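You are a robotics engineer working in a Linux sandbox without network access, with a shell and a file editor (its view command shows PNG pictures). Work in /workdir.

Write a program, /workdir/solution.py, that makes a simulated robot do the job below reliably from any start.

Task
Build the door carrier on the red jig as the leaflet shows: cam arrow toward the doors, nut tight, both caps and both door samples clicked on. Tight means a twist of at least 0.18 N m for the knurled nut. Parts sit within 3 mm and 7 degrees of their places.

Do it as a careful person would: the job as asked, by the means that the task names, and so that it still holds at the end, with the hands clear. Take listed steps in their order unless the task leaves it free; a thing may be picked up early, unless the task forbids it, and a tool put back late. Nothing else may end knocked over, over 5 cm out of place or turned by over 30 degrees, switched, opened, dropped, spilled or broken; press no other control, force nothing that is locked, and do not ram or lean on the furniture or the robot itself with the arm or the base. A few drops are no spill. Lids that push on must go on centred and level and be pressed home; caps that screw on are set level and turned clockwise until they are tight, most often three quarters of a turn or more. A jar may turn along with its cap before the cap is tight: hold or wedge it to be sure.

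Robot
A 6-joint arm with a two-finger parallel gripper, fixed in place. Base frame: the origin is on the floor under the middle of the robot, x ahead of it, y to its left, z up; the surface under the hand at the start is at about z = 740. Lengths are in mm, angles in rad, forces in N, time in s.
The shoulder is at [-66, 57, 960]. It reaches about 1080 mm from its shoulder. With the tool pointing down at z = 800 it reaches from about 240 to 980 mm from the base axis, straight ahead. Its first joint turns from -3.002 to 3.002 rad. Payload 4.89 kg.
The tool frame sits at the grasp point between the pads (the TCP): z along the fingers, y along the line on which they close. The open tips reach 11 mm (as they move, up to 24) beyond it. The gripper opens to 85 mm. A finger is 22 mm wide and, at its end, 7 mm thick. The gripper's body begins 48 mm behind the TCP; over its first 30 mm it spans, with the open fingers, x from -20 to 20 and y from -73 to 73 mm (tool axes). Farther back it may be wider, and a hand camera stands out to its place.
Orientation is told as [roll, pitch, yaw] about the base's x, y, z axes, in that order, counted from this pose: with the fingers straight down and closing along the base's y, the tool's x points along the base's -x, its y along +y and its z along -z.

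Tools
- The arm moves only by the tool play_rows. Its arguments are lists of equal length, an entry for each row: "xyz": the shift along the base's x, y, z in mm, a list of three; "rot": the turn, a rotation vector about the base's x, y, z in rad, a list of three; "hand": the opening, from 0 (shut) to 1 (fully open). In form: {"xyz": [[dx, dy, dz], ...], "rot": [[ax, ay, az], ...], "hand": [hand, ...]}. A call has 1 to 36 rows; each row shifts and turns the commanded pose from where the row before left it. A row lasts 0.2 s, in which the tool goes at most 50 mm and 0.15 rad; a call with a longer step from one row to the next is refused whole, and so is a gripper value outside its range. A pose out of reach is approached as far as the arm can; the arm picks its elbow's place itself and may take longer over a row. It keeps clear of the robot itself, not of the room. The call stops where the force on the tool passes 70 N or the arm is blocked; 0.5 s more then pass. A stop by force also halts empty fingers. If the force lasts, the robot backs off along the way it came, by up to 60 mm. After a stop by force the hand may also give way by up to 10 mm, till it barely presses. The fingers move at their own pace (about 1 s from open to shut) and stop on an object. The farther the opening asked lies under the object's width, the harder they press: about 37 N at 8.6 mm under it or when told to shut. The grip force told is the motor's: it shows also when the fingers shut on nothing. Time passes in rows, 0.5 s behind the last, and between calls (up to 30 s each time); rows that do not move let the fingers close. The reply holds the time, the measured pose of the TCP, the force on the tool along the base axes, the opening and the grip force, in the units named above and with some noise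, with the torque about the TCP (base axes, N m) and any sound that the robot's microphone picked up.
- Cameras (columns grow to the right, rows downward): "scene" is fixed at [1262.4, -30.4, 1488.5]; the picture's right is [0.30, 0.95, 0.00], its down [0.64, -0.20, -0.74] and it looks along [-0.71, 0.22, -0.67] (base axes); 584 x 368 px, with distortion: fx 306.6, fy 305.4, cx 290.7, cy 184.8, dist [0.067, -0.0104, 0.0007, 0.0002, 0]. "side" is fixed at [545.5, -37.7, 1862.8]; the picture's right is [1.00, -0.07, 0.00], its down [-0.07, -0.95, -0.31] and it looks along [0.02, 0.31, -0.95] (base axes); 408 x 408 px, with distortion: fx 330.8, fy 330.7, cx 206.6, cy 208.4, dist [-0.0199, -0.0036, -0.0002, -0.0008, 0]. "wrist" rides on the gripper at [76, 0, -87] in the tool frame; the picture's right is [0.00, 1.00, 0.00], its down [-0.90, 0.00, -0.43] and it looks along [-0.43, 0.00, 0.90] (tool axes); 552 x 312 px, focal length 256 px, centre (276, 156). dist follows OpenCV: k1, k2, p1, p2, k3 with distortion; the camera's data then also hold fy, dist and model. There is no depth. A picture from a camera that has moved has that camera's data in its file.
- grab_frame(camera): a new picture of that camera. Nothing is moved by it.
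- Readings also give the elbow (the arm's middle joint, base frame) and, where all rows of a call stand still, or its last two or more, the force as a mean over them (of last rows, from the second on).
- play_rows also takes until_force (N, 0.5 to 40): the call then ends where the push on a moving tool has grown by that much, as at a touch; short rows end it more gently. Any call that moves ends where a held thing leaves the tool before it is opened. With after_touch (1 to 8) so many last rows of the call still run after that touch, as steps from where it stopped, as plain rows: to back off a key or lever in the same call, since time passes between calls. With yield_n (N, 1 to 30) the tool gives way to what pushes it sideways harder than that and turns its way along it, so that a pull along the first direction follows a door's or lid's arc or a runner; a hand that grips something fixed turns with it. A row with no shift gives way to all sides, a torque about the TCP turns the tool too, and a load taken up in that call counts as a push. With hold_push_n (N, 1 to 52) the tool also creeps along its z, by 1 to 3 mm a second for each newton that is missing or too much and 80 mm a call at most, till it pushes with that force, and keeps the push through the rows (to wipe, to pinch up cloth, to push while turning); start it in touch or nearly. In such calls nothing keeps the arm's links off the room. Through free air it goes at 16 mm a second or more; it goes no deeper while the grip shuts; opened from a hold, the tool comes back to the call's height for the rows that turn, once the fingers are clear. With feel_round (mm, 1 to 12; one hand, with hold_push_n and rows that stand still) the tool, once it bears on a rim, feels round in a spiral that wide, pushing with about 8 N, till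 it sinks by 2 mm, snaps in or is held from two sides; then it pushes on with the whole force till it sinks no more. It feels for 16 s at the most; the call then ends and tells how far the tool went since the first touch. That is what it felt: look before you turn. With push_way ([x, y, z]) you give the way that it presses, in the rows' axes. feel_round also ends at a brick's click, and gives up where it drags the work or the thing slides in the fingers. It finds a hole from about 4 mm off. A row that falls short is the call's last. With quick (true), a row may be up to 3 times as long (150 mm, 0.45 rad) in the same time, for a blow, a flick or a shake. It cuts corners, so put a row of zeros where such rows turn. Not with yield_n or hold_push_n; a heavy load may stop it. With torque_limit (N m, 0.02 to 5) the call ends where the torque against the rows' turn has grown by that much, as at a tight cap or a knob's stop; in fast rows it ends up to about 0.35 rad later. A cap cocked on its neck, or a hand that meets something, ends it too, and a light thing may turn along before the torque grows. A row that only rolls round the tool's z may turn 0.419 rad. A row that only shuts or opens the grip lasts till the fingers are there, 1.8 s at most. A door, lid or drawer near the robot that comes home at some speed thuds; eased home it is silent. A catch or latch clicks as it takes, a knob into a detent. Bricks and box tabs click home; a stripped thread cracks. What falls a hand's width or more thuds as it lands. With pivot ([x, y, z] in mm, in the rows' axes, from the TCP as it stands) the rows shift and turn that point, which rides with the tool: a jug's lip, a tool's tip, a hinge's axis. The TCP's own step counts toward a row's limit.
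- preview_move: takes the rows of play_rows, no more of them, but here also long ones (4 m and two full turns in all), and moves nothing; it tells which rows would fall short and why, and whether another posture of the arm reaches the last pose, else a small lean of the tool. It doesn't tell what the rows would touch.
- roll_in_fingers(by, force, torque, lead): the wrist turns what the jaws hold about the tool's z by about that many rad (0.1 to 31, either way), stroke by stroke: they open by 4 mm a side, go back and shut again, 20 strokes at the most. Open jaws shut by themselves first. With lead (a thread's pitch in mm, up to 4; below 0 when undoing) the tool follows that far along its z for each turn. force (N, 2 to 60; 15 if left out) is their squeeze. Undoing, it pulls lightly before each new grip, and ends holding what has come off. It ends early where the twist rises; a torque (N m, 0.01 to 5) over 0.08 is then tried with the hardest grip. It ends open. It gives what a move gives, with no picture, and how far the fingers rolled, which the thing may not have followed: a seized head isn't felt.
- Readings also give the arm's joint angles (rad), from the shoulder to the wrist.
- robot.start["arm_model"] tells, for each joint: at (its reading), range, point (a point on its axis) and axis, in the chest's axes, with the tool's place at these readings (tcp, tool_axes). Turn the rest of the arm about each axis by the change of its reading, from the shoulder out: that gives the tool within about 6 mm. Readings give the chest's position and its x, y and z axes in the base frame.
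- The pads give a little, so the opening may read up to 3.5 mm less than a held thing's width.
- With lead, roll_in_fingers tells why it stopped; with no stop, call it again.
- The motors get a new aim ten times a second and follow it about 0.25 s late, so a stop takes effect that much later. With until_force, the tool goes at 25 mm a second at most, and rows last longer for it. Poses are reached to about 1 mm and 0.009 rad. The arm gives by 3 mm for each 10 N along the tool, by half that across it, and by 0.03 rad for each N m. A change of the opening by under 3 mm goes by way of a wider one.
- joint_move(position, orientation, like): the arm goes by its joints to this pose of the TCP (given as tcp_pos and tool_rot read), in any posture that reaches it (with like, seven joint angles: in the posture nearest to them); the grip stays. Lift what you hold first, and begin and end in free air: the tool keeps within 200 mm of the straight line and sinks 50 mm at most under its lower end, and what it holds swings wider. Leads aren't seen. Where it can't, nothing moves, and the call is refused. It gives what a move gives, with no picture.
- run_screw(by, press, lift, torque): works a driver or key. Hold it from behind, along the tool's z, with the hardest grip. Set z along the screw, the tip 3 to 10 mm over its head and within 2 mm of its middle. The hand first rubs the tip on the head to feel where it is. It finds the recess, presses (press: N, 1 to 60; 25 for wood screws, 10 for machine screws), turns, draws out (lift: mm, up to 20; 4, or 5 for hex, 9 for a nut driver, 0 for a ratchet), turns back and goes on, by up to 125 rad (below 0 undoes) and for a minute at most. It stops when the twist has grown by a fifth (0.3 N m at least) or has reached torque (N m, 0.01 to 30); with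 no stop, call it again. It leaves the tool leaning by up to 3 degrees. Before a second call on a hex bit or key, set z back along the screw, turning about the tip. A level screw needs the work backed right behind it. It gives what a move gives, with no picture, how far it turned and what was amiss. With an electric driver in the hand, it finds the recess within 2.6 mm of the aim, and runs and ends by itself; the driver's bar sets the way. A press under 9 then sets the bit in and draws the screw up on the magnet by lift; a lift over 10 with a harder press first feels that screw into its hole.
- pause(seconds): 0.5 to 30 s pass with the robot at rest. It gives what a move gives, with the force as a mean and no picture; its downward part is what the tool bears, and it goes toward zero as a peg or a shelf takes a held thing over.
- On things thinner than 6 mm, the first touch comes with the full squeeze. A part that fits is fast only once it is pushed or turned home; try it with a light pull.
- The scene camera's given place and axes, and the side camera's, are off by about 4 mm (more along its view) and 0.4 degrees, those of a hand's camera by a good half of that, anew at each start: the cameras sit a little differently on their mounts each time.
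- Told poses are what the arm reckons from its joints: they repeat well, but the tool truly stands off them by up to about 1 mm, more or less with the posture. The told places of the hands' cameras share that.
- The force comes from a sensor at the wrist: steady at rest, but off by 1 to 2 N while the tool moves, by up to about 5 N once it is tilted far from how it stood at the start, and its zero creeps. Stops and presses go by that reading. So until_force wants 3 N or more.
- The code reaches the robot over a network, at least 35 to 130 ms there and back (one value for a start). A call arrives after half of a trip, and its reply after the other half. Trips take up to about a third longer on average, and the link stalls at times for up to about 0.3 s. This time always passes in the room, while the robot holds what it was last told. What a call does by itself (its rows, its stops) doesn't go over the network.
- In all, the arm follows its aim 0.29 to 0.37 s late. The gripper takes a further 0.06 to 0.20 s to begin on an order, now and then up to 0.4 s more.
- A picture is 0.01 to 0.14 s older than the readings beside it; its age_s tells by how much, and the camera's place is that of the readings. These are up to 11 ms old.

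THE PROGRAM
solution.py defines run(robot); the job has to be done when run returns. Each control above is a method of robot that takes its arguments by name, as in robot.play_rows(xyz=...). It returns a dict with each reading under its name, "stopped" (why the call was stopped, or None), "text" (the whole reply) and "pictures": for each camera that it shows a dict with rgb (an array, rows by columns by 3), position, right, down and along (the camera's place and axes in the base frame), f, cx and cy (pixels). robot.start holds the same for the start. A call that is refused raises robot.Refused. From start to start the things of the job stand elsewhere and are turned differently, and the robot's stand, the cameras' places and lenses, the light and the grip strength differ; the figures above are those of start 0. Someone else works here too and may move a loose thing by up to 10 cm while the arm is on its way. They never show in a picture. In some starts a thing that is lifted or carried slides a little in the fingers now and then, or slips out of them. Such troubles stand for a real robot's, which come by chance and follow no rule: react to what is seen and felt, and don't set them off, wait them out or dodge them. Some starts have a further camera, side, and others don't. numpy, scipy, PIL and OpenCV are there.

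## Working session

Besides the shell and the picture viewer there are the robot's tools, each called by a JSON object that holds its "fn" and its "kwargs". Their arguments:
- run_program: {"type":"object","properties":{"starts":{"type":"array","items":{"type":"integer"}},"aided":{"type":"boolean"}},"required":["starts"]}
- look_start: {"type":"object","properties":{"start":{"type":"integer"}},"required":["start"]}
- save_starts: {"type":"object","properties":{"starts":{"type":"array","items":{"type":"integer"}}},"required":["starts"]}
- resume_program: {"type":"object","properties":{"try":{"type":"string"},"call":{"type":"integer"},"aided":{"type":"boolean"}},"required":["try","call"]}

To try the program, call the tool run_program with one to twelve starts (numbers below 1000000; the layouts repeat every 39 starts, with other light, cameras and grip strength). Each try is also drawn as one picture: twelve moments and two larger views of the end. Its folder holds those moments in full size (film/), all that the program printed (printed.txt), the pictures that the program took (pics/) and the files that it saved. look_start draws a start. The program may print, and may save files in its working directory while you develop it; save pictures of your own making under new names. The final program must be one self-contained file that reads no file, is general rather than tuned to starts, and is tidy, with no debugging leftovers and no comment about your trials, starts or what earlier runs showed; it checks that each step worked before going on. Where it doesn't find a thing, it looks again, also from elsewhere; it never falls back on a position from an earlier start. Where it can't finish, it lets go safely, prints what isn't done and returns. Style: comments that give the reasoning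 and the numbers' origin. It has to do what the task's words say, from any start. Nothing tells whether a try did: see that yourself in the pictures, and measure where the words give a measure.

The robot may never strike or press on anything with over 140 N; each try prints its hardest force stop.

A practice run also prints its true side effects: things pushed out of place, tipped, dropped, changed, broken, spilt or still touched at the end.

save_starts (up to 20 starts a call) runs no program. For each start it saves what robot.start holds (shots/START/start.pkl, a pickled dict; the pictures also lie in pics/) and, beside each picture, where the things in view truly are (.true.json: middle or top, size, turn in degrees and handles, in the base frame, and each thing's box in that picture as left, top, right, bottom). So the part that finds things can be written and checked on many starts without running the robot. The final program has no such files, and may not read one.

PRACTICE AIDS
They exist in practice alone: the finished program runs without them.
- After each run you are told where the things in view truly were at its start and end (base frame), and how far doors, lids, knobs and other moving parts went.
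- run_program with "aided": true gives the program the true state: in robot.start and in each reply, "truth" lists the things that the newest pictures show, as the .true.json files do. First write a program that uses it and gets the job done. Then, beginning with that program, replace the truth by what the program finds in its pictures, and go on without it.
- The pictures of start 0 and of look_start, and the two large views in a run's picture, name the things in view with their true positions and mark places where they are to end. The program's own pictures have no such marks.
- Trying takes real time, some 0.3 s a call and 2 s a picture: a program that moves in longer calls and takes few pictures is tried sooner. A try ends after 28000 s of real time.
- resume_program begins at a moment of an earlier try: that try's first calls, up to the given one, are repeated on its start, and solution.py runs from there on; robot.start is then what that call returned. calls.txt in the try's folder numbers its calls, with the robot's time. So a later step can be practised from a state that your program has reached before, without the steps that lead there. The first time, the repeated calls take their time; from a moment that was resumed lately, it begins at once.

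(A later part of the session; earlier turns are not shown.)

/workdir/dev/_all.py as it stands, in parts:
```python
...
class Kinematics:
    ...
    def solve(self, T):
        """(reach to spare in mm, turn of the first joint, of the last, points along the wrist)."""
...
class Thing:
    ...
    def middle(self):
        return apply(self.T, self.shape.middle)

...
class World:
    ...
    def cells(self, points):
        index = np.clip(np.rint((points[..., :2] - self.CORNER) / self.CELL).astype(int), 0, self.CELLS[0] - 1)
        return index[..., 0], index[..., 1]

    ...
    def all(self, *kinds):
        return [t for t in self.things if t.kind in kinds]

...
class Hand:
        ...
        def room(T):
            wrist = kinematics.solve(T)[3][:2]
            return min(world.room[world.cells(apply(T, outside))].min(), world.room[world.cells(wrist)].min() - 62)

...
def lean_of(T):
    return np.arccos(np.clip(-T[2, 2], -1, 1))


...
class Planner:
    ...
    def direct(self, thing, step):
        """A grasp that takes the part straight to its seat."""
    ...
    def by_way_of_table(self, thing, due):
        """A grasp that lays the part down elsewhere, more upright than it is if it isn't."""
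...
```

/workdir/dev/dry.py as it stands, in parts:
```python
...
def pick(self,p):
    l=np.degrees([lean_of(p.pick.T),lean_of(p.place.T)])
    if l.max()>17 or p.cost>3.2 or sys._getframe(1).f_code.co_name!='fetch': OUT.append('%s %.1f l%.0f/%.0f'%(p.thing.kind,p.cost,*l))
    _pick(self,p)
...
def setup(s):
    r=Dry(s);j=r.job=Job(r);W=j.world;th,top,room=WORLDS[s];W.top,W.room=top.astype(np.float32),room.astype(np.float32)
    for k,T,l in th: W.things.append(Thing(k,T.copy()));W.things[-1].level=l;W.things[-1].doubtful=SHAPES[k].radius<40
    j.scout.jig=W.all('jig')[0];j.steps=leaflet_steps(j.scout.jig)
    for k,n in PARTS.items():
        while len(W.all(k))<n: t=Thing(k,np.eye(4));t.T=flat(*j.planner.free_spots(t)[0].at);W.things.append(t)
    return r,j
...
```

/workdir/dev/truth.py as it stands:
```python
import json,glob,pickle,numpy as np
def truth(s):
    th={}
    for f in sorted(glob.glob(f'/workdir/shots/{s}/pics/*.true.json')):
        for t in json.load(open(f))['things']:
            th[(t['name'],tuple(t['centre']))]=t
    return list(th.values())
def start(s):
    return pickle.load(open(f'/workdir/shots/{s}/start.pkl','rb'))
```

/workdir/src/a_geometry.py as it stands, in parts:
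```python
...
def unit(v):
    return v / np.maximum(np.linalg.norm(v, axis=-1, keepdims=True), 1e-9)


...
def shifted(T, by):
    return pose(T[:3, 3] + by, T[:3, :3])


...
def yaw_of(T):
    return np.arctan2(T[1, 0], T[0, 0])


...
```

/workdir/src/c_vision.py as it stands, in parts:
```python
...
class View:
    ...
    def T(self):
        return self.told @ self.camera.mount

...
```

```bash
cd /workdir/dev; cat dry.py; cat hooks.py; ls . ../shots | head -120
```

```text
"""logic test: kinematic robot, perception replaced by the truth"""
import lib
from aid import *
import truth as tr
WORLDS=pickle.load(open('/workdir/dev/worlds.pkl','rb'))
class Dry:
    class Refused(Exception): pass
    def __init__(s,n):
        s.start=dict(tr.start(n));s.T=pose(s.start['tcp_pos'],DOWN);s.t=0;s.op=85.;s.worst={};s.where=''
    def reply(s,stopped=None,heard=None):
        return dict(stopped=stopped,heard=heard,text='',time=s.t,tcp_pos=list(s.T[:3,3]),tool_rot=list(Rotation.from_matrix(s.T[:3,:3]@DOWN).as_euler('xyz')),contact_force=[0,0,0],moment=[0,0,0],opening=s.op,finger_force=0)
    def play_rows(s,xyz,rot,hand,**k):
        assert len(xyz)<=36
        H=s.job.hand;W=H.world;st=[f.name for f in traceback.extract_stack()];where=[n for n in st if n in('pick','take_hold','lay_down','line_up','insert','push_home','tighten','make_room','put_on','look_at','stand_clear')][-1]
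        op=85*hand[-1]
        if where=='take_hold' and st[-4]=='set_opening' and 'let_go' not in st: s.op=op+12 if op else 11.8
        elif not H.held: s.op=op
        for d,w in zip(xyz,rot):
            assert np.linalg.norm(d)<=50 and np.linalg.norm(w)<=.15,(d,w)
            s.T=pose(s.T[:3,3]+d,pose(turn=w)[:3,:3]@s.T[:3,:3]);s.t+=max(.2,np.linalg.norm(d)/25*('until_force' in k))
            if W.kinematics.solve(s.T)[0]<-6: s.worst['reach '+where]=W.kinematics.solve(s.T)[0]
            if 'go' in st:
                g=W.clearance(s.T,hand_boxes(s.op),[H.held],5)
                if H.held: g=min([g]+[gap_between(H.held.shape,s.T@H.grip,t) for t in W.things if t is not H.held and np.linalg.norm(t.middle-s.T[:3,3])<t.shape.radius+H.held.shape.radius+60])
                if g<0: s.worst[where+str(H.held and H.held.kind)]=round(g,1)
        s.t+=.7
        if where=='push_home' and 'touch' in st: s.T=shifted(s.T,-unit(np.array(xyz[0]))*(11.5 if H.held.kind=='nut' else 3));return s.reply('touch','snap')
        if where=='lay_down' and 'touch' in st: s.T=shifted(s.T,Z*2);return s.reply('touch')
        return s.reply()
    def roll_in_fingers(s,**k):
        s.T=shifted(s.T,-8.5*Z);s.op+=8;return s.reply('rose to the torque')
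    def grab_frame(s,camera):
        C=s.T@HAND_CAMERA
        return dict(pictures={'wrist':dict(rgb=np.zeros((312,552,3),np.uint8),position=C[:3,3],right=C[:3,0],down=C[:3,1],along=C[:3,2],f=256.,cx=276.,cy=156.)})
lib.refit=lambda world,thing,views,sigma,**k: Fit(thing.T.copy(),.8,100)
def inspect(self,t):
    v=self.hand.look_at(t.middle,170,rad(25),None,t);v2=v and self.hand.look_at(t.middle,150,rad(38),None,t,[v])
    if not v2: OUT.append('NOVIEW '+t.kind)
    t.doubtful=False;return 1
Scout.inspect=inspect;Scout.refind=lambda self,t: False
_lay=Job.lay_down
def lay(self,visit=None):
    t=self.hand.held;_lay(self,visit);up=comes_to_rest(t.kind,t.T[2,:3])
    R=pose(turn=turn_between(t.T[:3,:3]@up,Z))@t.T;t.T=t.shape.lying(R,*apply(t.T,t.shape.centre)[:2],752 if t.shape.lowest(t.T)>748 else 740);t.level=True
    if t.kind in TWO_FACED and t.T[2,2]<0: t.T=t.T@pose(2*t.shape.centre,X*np.pi)
    OUT.append('>table t%.0f'%np.degrees(tilt_of(t.T)))
Job.lay_down=lay
_pick=Job.pick
def pick(self,p):
    l=np.degrees([lean_of(p.pick.T),lean_of(p.place.T)])
    if l.max()>17 or p.cost>3.2 or sys._getframe(1).f_code.co_name!='fetch': OUT.append('%s %.1f l%.0f/%.0f'%(p.thing.kind,p.cost,*l))
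    _pick(self,p)
Job.pick=pick
_push=Planner.push
def push(self,steps):
    r=_push(self,steps)
    if r: OUT.append('PUSH %.0f l%.0f left %.1f'%(np.linalg.norm(r[0]),np.degrees(lean_of(r[1])),self.crowding(steps,shifted(self.world.all('jig')[0].T,r[0]))))
    elif self.crowding(steps[:1],self.world.all('jig')[0].T)>1: OUT.append('CROWDED')
    return r
Planner.push=push
_wo=Planner.way_out
def wo(self,back):
    r=_wo(self,back)
    if r.any(): OUT.append('out %s%s'%(r.round().astype(int).tolist(),"B" if (r==back).all() else ''))
    return r
Planner.way_out=wo
def setup(s):
    r=Dry(s);j=r.job=Job(r);W=j.world;th,top,room=WORLDS[s];W.top,W.room=top.astype(np.float32),room.astype(np.float32)
    for k,T,l in th: W.things.append(Thing(k,T.copy()));W.things[-1].level=l;W.things[-1].doubtful=SHAPES[k].radius<40
    j.scout.jig=W.all('jig')[0];j.steps=leaflet_steps(j.scout.jig)
    for k,n in PARTS.items():
        while len(W.all(k))<n: t=Thing(k,np.eye(4));t.T=flat(*j.planner.free_spots(t)[0].at);W.things.append(t)
    return r,j
OUT=[]
if __name__=='__main__':
  for s in map(int,sys.argv[1:]):
    OUT.clear();t0=time.time();r,j=setup(s)
    try:
        j.scout.find_parts(j.scout.jig.middle)
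        for step in j.steps: j.put_on(step)
        j.stand_clear()
    except Trouble as e: OUT.append('TROUBLE %s @%s'%(e,j.to_do[0].name))
    except Exception: OUT.append(traceback.format_exc()[-500:])
    print(s,'; '.join(OUT),r.worst or '','| %ds cpu%d'%(r.t,time.time()-t0),flush=True)
"""development only: logging, recording and checkpoints, installed into the program's globals"""
import pickle,time,sys,os,traceback,numpy as np,cv2
KIND={'carrier jig':'jig','carrier arm':'arm','pivot bush':'bush','left door holder':'left holder','right door holder':'right holder','pivot cap':'cap','door sample':'door','knurled nut':'nut','damper':'damper','cam':'cam','leaflet':'leaflet'}
class Rec:
    def __init__(s,robot,rec=True):
        s._r=robot;s.start=robot.start;s.Refused=robot.Refused;s.f=rec and open('rec.pkl','wb');s._log('start',{},robot.start);s.n=0;s.truth=[]
    def _log(s,name,k,r):
        if not s.f: return
        r=dict(r)
        if r.get('pictures'): r['pictures']={c:{**p,'rgb':cv2.imencode('.png',p['rgb'])[1]} for c,p in r['pictures'].items()}
        pickle.dump((name,k,r),s.f);s.f.flush()
    def __getattr__(s,name):
        def f(**k):
            r=getattr(s._r,name)(**k);s.n+=1;s._log(name,k,r)
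            if name=='grab_frame': s.truth=r.get('truth') or []
            if r.get('heard') or r.get('stopped') and 'changed by' not in r['stopped']: LOG('   !',name,r.get('heard'),(r.get('stopped') or '')[:110])
            return r
        return f
S=type('S',(),dict(f=None,robot=None,job=None))
def fmt(a):
    if isinstance(a,np.ndarray): return '['+' '.join('%.1f'%x for x in a.flat)+']'
    return '%.2f'%a if isinstance(a,(float,np.floating)) else str(a)
def LOG(*a):
    S.f.write('%d %.0f/%.0f '%(S.robot.n,S.job.hand.reply['time'] if S.job else 0,time.process_time())+' '.join(map(fmt,a))+'\n');S.f.flush()
def install(g,inject=None):
    G=type('G',(),{});G=G();G.__dict__=g
    def dp(A,B): return np.r_[(A-B)[:3,3],np.degrees(G.rotvec(A@G.inv(B)))]
    def tru(t):
        c=[x for x in S.robot.truth if KIND.get(x['name'])==t.kind]
        if not c: return ''
        x=min(c,key=lambda x:np.linalg.norm(x['centre']-t.middle));return 'truth%s t%s'%(fmt(x['centre']-t.middle),x['tilt'])
    def wrap(owner,name,before=None,after=None):
        f=g[name] if owner is None else getattr(owner,name)
        def w(*a,**k):
            if before: before(*a,**k)
            r=f(*a,**k)
            if after: after(r,*a,**k)
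            return r
        g.__setitem__(name,w) if owner is None else setattr(owner,name,w)
    wrap(None,'refit',None,lambda r,W,t,v,s,**k:LOG('  refit',sys._getframe(2).f_code.co_name,t.kind,r.score,r.count,dp(r.T,t.T),tru(G.Thing(t.kind,r.T))))
    wrap(None,'locate',None,lambda r,W,v,t,*a:LOG('  locate',t.kind,len(v),r.score,r.match,'lead',min(r.lead,9.),'level',r.level+r.borne,'tilt',np.degrees(G.tilt_of(r.T)),r.T[:3,3],tru(G.Thing(t.kind,r.T))))
    wrap(None,'spot',None,lambda r,W,v,kind,*a:LOG('  spot',kind,len(v),*[T[:3,3].round() for T in r]))
    wrap(None,'find_large',None,lambda r,W,v,kind,*a:LOG('  large',kind,len(v),None if r is None else r[:3,3],'' if r is None else np.degrees(G.yaw_of(r))))
    wrap(G.Job,'take_hold',lambda j,p:LOG('PICK',p.thing.kind,'cost',p.cost,'lean',np.degrees([G.lean_of(p.pick.T),G.lean_of(p.place.T)]),'w',p.grasp.width,p.grasp.G[:3,3],'open',p.pick.opening,'to',sys._getframe(3).f_code.co_name,p.place.T[:3,3]),lambda r,j,p:LOG('  held',j.hand.opening,dp(j.hand.grip,G.inv(p.grasp.G))))
    wrap(G.Job,'lay_down',lambda j,v=None:LOG('LAY',j.hand.held.kind))
    wrap(G.Job,'push_home',None,lambda r,j,st,v:LOG('INSERTED',st.name,r,'short',j.short(st,v),'off',st.seat()[:3,:3].T@(j.hand.T-j.aim_for(st,v))[:3,3],j.hand.heard,'F',j.hand.force))
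    wrap(G.Job,'seated',None,lambda r,j,st,t,v:LOG('SEATED',st.name,r,len(v),dp(t.T,st.seat()),tru(t)))
    wrap(G.Job,'take_stock',lambda j:LOG('STOCK'))
    wrap(G.Planner,'push',None,lambda r,p,s:r and LOG('PUSH',r[0],np.degrees(G.lean_of(r[1]))))
    wrap(G.Hand,'touch',None,lambda r,h,s,f=6:LOG('  touch',sys._getframe(2).f_code.co_name,np.array(s,float),r,h.force) if r else None)
    g['print']=lambda *a:(LOG('>>',*a),None if a[0].endswith(': on') else print(*a))
    g['TROUBLES']=(G.Trouble,)
    G.Thing.__getstate__=lambda t:{k:v for k,v in t.__dict__.items() if k not in('shape','_skin','_skin_pose')}
    def setst(t,d): t.__dict__.update(d);t._skin_pose=None;t.shape=G.SHAPES[t.kind]
    G.Thing.__setstate__=setst
    class Pk(pickle.Pickler):
        def persistent_id(s,o):
            if o is S.robot: return 'robot'
            if isinstance(o,type) and g.get(o.__name__) is o and o.__module__==g.get('__name__'): return o.__name__
            if isinstance(o,G.View): return 'None'
    class Un(pickle.Unpickler):
        def persistent_load(s,i): return S.robot if i=='robot' else None if i=='None' else g[i]
    def save(j,name,*work):
        os.makedirs('ck',exist_ok=True);r=j.hand.reply;j.hand.reply={k:v for k,v in r.items() if k!='pictures'}
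        with open('ck/%d.pkl'%S.robot.n,'wb') as f:
            import io,zlib;b=io.BytesIO();Pk(b).dump(j);f.write(zlib.compress(b.getvalue(),1))
        LOG('=====',name)
    wrap(G.Job,'attempt',save)
    def restore(path):
        import io,zlib
        j=Un(io.BytesIO(zlib.decompress(open(path,'rb').read()))).load();j.scout.views=[];return j
    g['restore']=restore
    init=G.Job.__init__
    def newinit(j,robot):
        if g.get('RESUME'):
            j.__dict__.update(restore(g['RESUME']).__dict__)
            G.Scout.survey=lambda s:None
            steps=j.steps;g['leaflet_steps']=lambda jig:steps
        else: init(j,robot)
        S.job=j
    G.Job.__init__=newinit
    run=g['run']
    def traced(robot,rec=True):
        S.f=open('log.txt','w') if rec else sys.stdout;S.robot=Rec(robot,rec)
        if inject: inject(G,S,LOG)
        try: run(S.robot)
        except Exception:
            if rec: LOG(traceback.format_exc())
            raise
        if rec: print('cpu %.0f'%time.process_time())
    g['run']=traced
.:
__pycache__
_all.py
aid.py
base.py
calls.py
cases.py
ck
closetest.py
cmploc.py
data.py
dbg.py
dims.py
dims2.py
drop.py
dry.py
dumpgrips.py
e_.py
ed.py
ev.py
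evloc.py
evseat.py
evsee.py
evspot.py
exp1.py
exp2.py
exp3.py
exp4.py
exp5.py
exp6.py
exp7.py
f_.sh
fake.py
feas.py
fitjig.py
fitparts.py
fitsmall.py
geo.py
gripeval.py
grips.py
hooks.py
ja.py
ja2.py
ja3.py
ja4.py
lab.py
lib.py
mk.sh
mkworlds.py
mount0.pkl
nocases.py
outline.py
r_.py
replay.py
rest2.py
restall.py
routes.py
see.py
show.py
slips.py
t1.py
t2.py
t3.py
t4.py
t5.py
t6.py
tab.py
topview.py
truth.py
worlds.pkl

../shots:
0
1
10
11
12
13
14
15
16
17
18
19
2
20
21
22
23
24
25
26
27
28
29
3
30
31
32
33
34
35
36
37
38
4
5
6
7
8
9
```

```bash
cd /workdir/dev; export OMP_NUM_THREADS=1 OPENBLAS_NUM_THREADS=1; cat truth.py mkworlds.py | head -70; head -c 1500 ../runs/024_start133/calls.txt; ls ../runs/024_start133/pics | head -5; ls ../runs/024_start133/pics | wc -l; python dry.py 16
```

```text
import json,glob,pickle,numpy as np
def truth(s):
    th={}
    for f in sorted(glob.glob(f'/workdir/shots/{s}/pics/*.true.json')):
        for t in json.load(open(f))['things']:
            th[(t['name'],tuple(t['centre']))]=t
    return list(th.values())
def start(s):
    return pickle.load(open(f'/workdir/shots/{s}/start.pkl','rb'))
from feas import *
import data
out={}
for s in range(39):
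    W,H=world_of(s)
    for t in W.things:
        if t.shape.radius<40: t.T[2,3]=740 if t.T[2,3]<746 else 752 if t.T[2,3]>751 else t.T[2,3]
    if s in data.STARTS:
        st,views,things,cam=data.dataset(s);W=data.big_world(st,views);small=[t for t in things if t.shape.radius<40];W.things+=small
        for i in sorted({v.tag[1] for v in views if v.tag[0]=='close'}):
            V=[v for v in views if v.tag==('close',i)];t=things[i];f=locate(W,V,t.kind,*t.middle[:2],14,[t]);t.T=f.T;t.level=f.level
    out[s]=([(t.kind,t.T,t.level) for t in W.things],W.top.astype(np.float16),W.room.astype(np.float16))
pickle.dump(out,open('worlds.pkl','wb'))
1 3.1 s play_rows
2 3.2 s grab_frame
3 5.4 s play_rows
4 5.4 s grab_frame
5 7.6 s play_rows
6 7.7 s grab_frame
7 18.9 s play_rows
8 19.0 s grab_frame
9 22.6 s play_rows
10 22.7 s grab_frame
11 25.9 s play_rows
12 26.0 s grab_frame
13 28.1 s play_rows
14 28.2 s grab_frame
15 30.6 s play_rows
16 30.6 s grab_frame
17 33.4 s play_rows
18 33.5 s grab_frame
19 41.7 s play_rows
20 41.8 s grab_frame
21 45.4 s play_rows
22 45.5 s grab_frame
23 49.5 s play_rows
24 49.6 s grab_frame
25 53.2 s play_rows
26 53.3 s grab_frame
27 62.5 s play_rows
28 62.5 s grab_frame
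29 68.6 s play_rows
30 68.7 s grab_frame
31 76.4 s play_rows
32 76.4 s grab_frame
33 81.6 s play_rows
34 81.6 s grab_frame
35 90.5 s play_rows
36 90.5 s grab_frame
37 94.1 s play_rows
38 94.2 s grab_frame
39 102.2 s play_rows
40 102.2 s grab_frame
41 105.9 s play_rows
42 106.0 s grab_frame
43 111.6 s play_rows
44 111.7 s grab_frame
45 120.8 s play_rows
46 120.8 s grab_frame
47 130.0 s play_rows
48 130.1 s grab_frame
49 139.1 s play_rows
50 139.1 s grab_frame
51 146.9 s play_rows
52 146.9 s grab_frame
53 150.5 s play_rows
54 150.6 s grab_frame
55 159.6 s play_rows
56 159.7 s grab_frame
57 162.9 s play_rows
58 163.0 s grab_frame
59 167.1 s play_rows
60 167.2 s grab_frame
61 171.4 s play_rows
62 171.4 s grab_frame
63 182.1 s play_rows
64 182.2 s grab_frame
65 188.3 s play_rows
66 188.4 s grab_frame
67 192.5 s play_rows
68 192.6 s grab_frame
69 198.4 s play_rows
70 198.4 s grab_frame
71 206.3 s play_rows
72 206.3 s grab_frame
73 20000_scene.json
000_scene.png
000_side.json
000_side.png
000_wrist.json
586
16 door 0.3 l0/0; >table t0; door 0.5 l0/0; >table t0; cam 6.9 l38/38; PUSH 75 l0 left 0.0; door 0.7 l15/8; >table t1 {'reach line_up': np.float64(-6.279708585414028)} | 671s cpu37
```

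{"fn": "save_starts", "kwargs": {"starts": [133]}}

```text
shots/133: start.pkl, pics/000_scene.true.json, pics/000_wrist.true.json, pics/000_side.true.json
```

```bash
cd /workdir/dev; export OMP_NUM_THREADS=1 OPENBLAS_NUM_THREADS=1; cat > e_.py <<'E'
import truth as tr, numpy as np
for s in (16,133):
    st=tr.start(s);print(s,st['chest position'],st['tcp_pos'])
    for t in tr.truth(s):
        if t['name'] in('cam','door sample','parts board','carrier jig','leaflet'): print('  ',t['name'],t['centre'],t.get('turn'))
# farthest parts in each layout
for s in range(39):
    st=tr.start(s);c=np.array(st['chest position'])
    d=sorted(((round(np.hypot(*(np.array(t['centre'])-c)[:2])),t['name']) for t in tr.truth(s) if t['name'] in('cam','door sample','damper','pivot bush','pivot cap','knurled nut')),reverse=True)
    print(s,c[2],d[:3])
E
python e_.py; cat aid.py | head -60
```

```text
16 [0.1, -0.0, 960.1] [438.7, 472.8, 1015.2]
   carrier jig [838.0, 4.0, 809.0] None
   cam [1021.0, 396.0, 746.0] None
   door sample [855.0, 368.0, 802.0] None
   door sample [876.0, -364.0, 802.0] None
   parts board [758.0, 319.0, 762.0] None
133 [-0.0, -0.2, 959.9] [442.2, -99.0, 1015.6]
   carrier jig [838.0, 4.0, 809.0] None
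   cam [1021.0, 396.0, 746.0] None
   door sample [855.0, 368.0, 802.0] None
   door sample [876.0, -364.0, 802.0] None
0 960.0 [(938, 'pivot bush'), (936, 'knurled nut'), (884, 'door sample')]
1 960.1 [(963, 'damper'), (956, 'pivot bush'), (918, 'door sample')]
2 960.0 [(945, 'knurled nut'), (942, 'door sample'), (897, 'pivot cap')]
3 960.0 [(946, 'cam'), (906, 'pivot cap'), (856, 'door sample')]
4 960.1 [(994, 'pivot cap'), (968, 'knurled nut'), (928, 'door sample')]
5 960.0 [(907, 'cam'), (839, 'damper'), (832, 'door sample')]
6 959.9 [(867, 'door sample'), (821, 'knurled nut'), (800, 'pivot bush')]
7 959.9 [(1070, 'knurled nut'), (1049, 'door sample'), (973, 'pivot cap')]
8 959.9 [(884, 'pivot bush'), (851, 'pivot cap'), (843, 'pivot bush')]
9 959.9 [(984, 'cam'), (979, 'pivot bush'), (910, 'pivot cap')]
10 959.9 [(931, 'pivot bush'), (925, 'door sample'), (850, 'knurled nut')]
11 960.0 [(993, 'pivot bush'), (943, 'knurled nut'), (897, 'door sample')]
12 959.9 [(1036, 'door sample'), (1011, 'pivot cap'), (984, 'knurled nut')]
13 960.2 [(945, 'knurled nut'), (856, 'door sample'), (839, 'pivot bush')]
14 960.0 [(995, 'knurled nut'), (899, 'door sample'), (867, 'cam')]
15 960.0 [(1000, 'pivot bush'), (881, 'damper'), (880, 'door sample')]
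16 960.1 [(1095, 'cam'), (949, 'door sample'), (948, 'pivot bush')]
17 960.1 [(931, 'knurled nut'), (918, 'pivot cap'), (874, 'door sample')]
18 959.8 [(1085, 'pivot bush'), (1083, 'knurled nut'), (986, 'damper')]
19 959.8 [(1012, 'pivot cap'), (1007, 'knurled nut'), (985, 'door sample')]
20 960.0 [(955, 'pivot bush'), (867, 'pivot cap'), (818, 'door sample')]
21 959.9 [(915, 'pivot bush'), (910, 'door sample'), (862, 'pivot cap')]
22 960.1 [(1047, 'pivot cap'), (1014, 'door sample'), (998, 'knurled nut')]
23 959.9 [(972, 'damper'), (945, 'door sample'), (931, 'cam')]
24 959.9 [(1022, 'door sample'), (901, 'door sample'), (832, 'knurled nut')]
25 960.1 [(945, 'damper'), (912, 'pivot bush'), (884, 'door sample')]
26 960.0 [(933, 'cam'), (894, 'pivot bush'), (869, 'pivot cap')]
27 960.1 [(981, 'cam'), (946, 'pivot cap'), (946, 'damper')]
28 959.8 [(995, 'door sample'), (970, 'knurled nut'), (919, 'cam')]
29 960.2 [(931, 'door sample'), (925, 'knurled nut'), (876, 'damper')]
30 959.9 [(943, 'knurled nut'), (909, 'door sample'), (904, 'door sample')]
31 959.9 [(1011, 'cam'), (909, 'pivot bush'), (904, 'knurled nut')]
32 960.1 [(953, 'door sample'), (950, 'knurled nut'), (890, 'cam')]
33 959.9 [(1032, 'knurled nut'), (942, 'door sample'), (903, 'damper')]
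34 960.0 [(1053, 'door sample'), (1053, 'cam'), (986, 'door sample')]
35 959.9 [(1034, 'door sample'), (1016, 'knurled nut'), (986, 'pivot cap')]
36 960.1 [(1031, 'knurled nut'), (1010, 'pivot cap'), (1010, 'door sample')]
37 960.1 [(874, 'door sample'), (843, 'knurled nut'), (839, 'door sample')]
38 960.1 [(1011, 'pivot bush'), (919, 'knurled nut'), (863, 'door sample')]
"""development only: truth as Things, and a recording wrapper round the robot"""
from lib import *
import pickle,time,zlib,traceback
KIND={'carrier jig':'jig','carrier arm':'arm','pivot bush':'bush','left door holder':'left holder','right door holder':'right holder','pivot cap':'cap','door sample':'door','knurled nut':'nut','damper':'damper','cam':'cam','leaflet':'leaflet'}
def thing_of(t):
    k=KIND.get(t['name'])
    if not k: return None
    sh=SHAPES[k];yaw=rad(t['yaw']+{'left holder':-90,'right holder':-90,'cam':-90}.get(k,0))
    return Thing(k,flat(*t['centre'],yaw)@flat(*-sh.middle))
def true_things(T):
    out=[x for x in map(thing_of,T) if x]
    for x in list(out):
        if 'holder' in x.kind:
            s=1 if x.kind[0]=='r' else -1
            out.append(Thing(x.kind.split()[0]+' board',x.T@inv(flat(69*s,-125,12,rad(90)))))
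    return out
class Rec:
    def __init__(s,robot):
        s._r=robot;s.start=robot.start;s.Refused=robot.Refused;s.f=open('rec.pkl','wb');s._log('start',{},robot.start);s.n=0
    def _log(s,name,k,r):
        r=dict(r)
        if r.get('pictures'): r['pictures']={c:{**p,'rgb':cv2.imencode('.png',p['rgb'])[1]} for c,p in r['pictures'].items()}
        pickle.dump((name,k,r),s.f);s.f.flush()
    def __getattr__(s,name):
        def f(**k):
            r=getattr(s._r,name)(**k);s.n+=1;s._log(name,k,r);return r
        return f
def load(path):
    out=[]
    with open(path+'/rec.pkl','rb') as f:
        while 1:
            try: n,k,r=pickle.load(f)
            except (EOFError,pickle.UnpicklingError): return out
            for p in (r.get('pictures') or {}).values(): p['rgb']=cv2.imdecode(p['rgb'],1)
            out.append((n,k,r))
def layout(st):
    """the saved truth of the layout that this start shows"""
    import truth as tr
    T=st['truth'];key=lambda t:(t['name'],)+tuple(t['centre'])
    best=max(range(39),key=lambda s:sum(any(t['name']==u['name'] and np.abs(np.subtract(t['centre'],u['centre'])).max()<3 for u in T) for t in tr.truth(s)))
    return best,tr.truth(best)
def guess_leaflet(W):
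    b=[t.T for t in W.all('left board','right board')];c=(b[0][:3,3]+b[1][:3,3])/2
    yaw=rad(45)*round((yaw_of(b[0])+yaw_of(b[1]))/2/rad(45))
    return flat(*c,yaw)
def true_world(st):
    s,T=layout(st);K=Kinematics(st);W=World(K);W.things=true_things(T);B=guess_leaflet(W);best=None
    import truth as tr
    vs=[View(p) for c,p in tr.start(s)['pictures'].items() if c!='wrist']
    for dy in (200,240,280):
      for dx in (-60,0,60):
        for a in (-6,6):
            f=fit(SHAPES['leaflet'],B@flat(dx,dy,0,rad(a)),vs,[18,15,0,0,0,.06])
            if best is None or f.score>best.score: best=f
    W.things.append(Thing('leaflet',best.T));W.set_outline(apply(B,ring(rect(-600,600,-200,560),0)))
    return s,W
```

```bash
cd /workdir/dev; export OMP_NUM_THREADS=1 OPENBLAS_NUM_THREADS=1; cat lib.py | head -20; cat > e_.py <<'E'
from dry import *
r,j=setup(16);W=j.world;P=j.planner
cam=W.all('cam')[0];step=[s for s in j.steps if s.kind=='cam'][0]
print(cam.T.round(2),np.degrees(yaw_of(cam.T)),W.kinematics.foot)
for t in W.things: 
    if np.linalg.norm(t.middle-cam.middle)<400: print(t.kind,t.middle.round(),np.degrees(yaw_of(t.T)).round(1))
print('room',W.room[W.cells(cam.middle)],'top',W.top[W.cells(cam.middle)])
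door=min(W.all('door'),key=lambda t:np.linalg.norm(t.middle-cam.middle))
arm=min(W.all('arm'),key=lambda t:np.linalg.norm(t.middle-cam.middle))
W.things.remove(arm)
def show(tag):
    for nm,p in (('direct',P.direct(cam,step)),('table',P.by_way_of_table(cam,True))):
        print(tag,nm,p and (round(p.cost,1),np.degrees(lean_of(p.pick.T)).round(),p.grasp.width,p.grasp.G[:3,3].round(1),round(W.kinematics.solve(p.pick.T)[0],1),p.pick.opening))
show('with door')
W.things.remove(door);show('no door')
T0=cam.T.copy()
for d in (-3,3,6,12):
    cam.T=shifted(T0,d*unit(T0[:3,3]*(1,1,0)));show('out %d'%d)
E
time python e_.py
```

```text
import glob,os,sys,types
def source():
    return ''.join(open(f).read() for f in sorted(glob.glob('/workdir/src/*.py')))
exec(compile(source(),'/workdir/dev/_all.py','exec'),globals())
open('/workdir/dev/_all.py','w').write(source())
np.set_printoptions(precision=2,suppress=True,linewidth=160)
def up(im,k): return cv2.resize(im,None,fx=k,fy=k,interpolation=cv2.INTER_CUBIC)
def gam(im,g=0.75): return (255*(im/255.)**g).astype(np.uint8)
def grid(ims,n):
    ims=list(ims)
    while len(ims)%n: ims.append(np.zeros_like(ims[0]))
    return np.vstack([np.hstack(ims[i:i+n]) for i in range(0,len(ims),n)])
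def overlay(view,things,k=3,size=None,at=None,text=None,g=.75):
    im=up(gam(view.rgb[:,:,::-1],g),k).copy();cols=[(0,255,0),(255,0,255),(0,255,255),(255,255,0),(0,0,255)]
    for n,(sh,T) in enumerate(things):
        i=sh.visible(T,view.eye);p=apply(T,sh.points[i]);p=p[view.sees(p,[t for m,t in enumerate(things) if m!=n])]
        for u,v in (view.project(p)+.5)*k-.5:
            cv2.circle(im,(int(round(u)),int(round(v))),1 if k>3.5 else 0,cols[n%5],-1)
            if k<=3.5: im[int(round(v)):int(round(v))+2,int(round(u)):int(round(u))+2]=cols[n%5]
    if size:
[[  -0.74   -0.67    0.   1025.33]
 [   0.67   -0.74    0.    389.92]
 [   0.      0.      1.    740.  ]
 [   0.      0.      0.      1.  ]] 137.6801653242693 [ 60.1   0.  960.1]
leaflet [1123.   49.  871.] -89.3
left board [757. 318. 762.] -91.9
arm [718. 240. 791.] 178.1
door [854. 367. 802.] 178.1
left holder [655. 394. 766.] -1.9
bush [802. 508. 744.] -0.1
cam [1020.  394.  746.] 137.7
cap [718. 470. 747.] 1.1
room 285.0 top 260.0
with door direct None
with door table None
no door direct (np.float64(6.7), np.float64(38.0), 69.2, array([ 6.6,  5.5, 21.8]), np.float64(2.1), 82.2)
no door table (np.float64(3.9), np.float64(45.0), 56.0, array([ 7.4,  5.5, 22.8]), np.float64(4.2), 69.0)
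out -3 direct (np.float64(6.4), np.float64(38.0), 69.2, array([ 6.6,  5.1, 21.2]), np.float64(4.7), 82.2)
out -3 table (np.float64(3.9), np.float64(45.0), 56.0, array([ 4.7,  3.4, 23.1]), np.float64(4.3), 69.0)
out 3 direct None
out 3 table None
out 6 direct None
out 6 table None
out 12 direct None
out 12 table None
real	0m4.696s
user	0m4.594s
sys	0m0.100s
```

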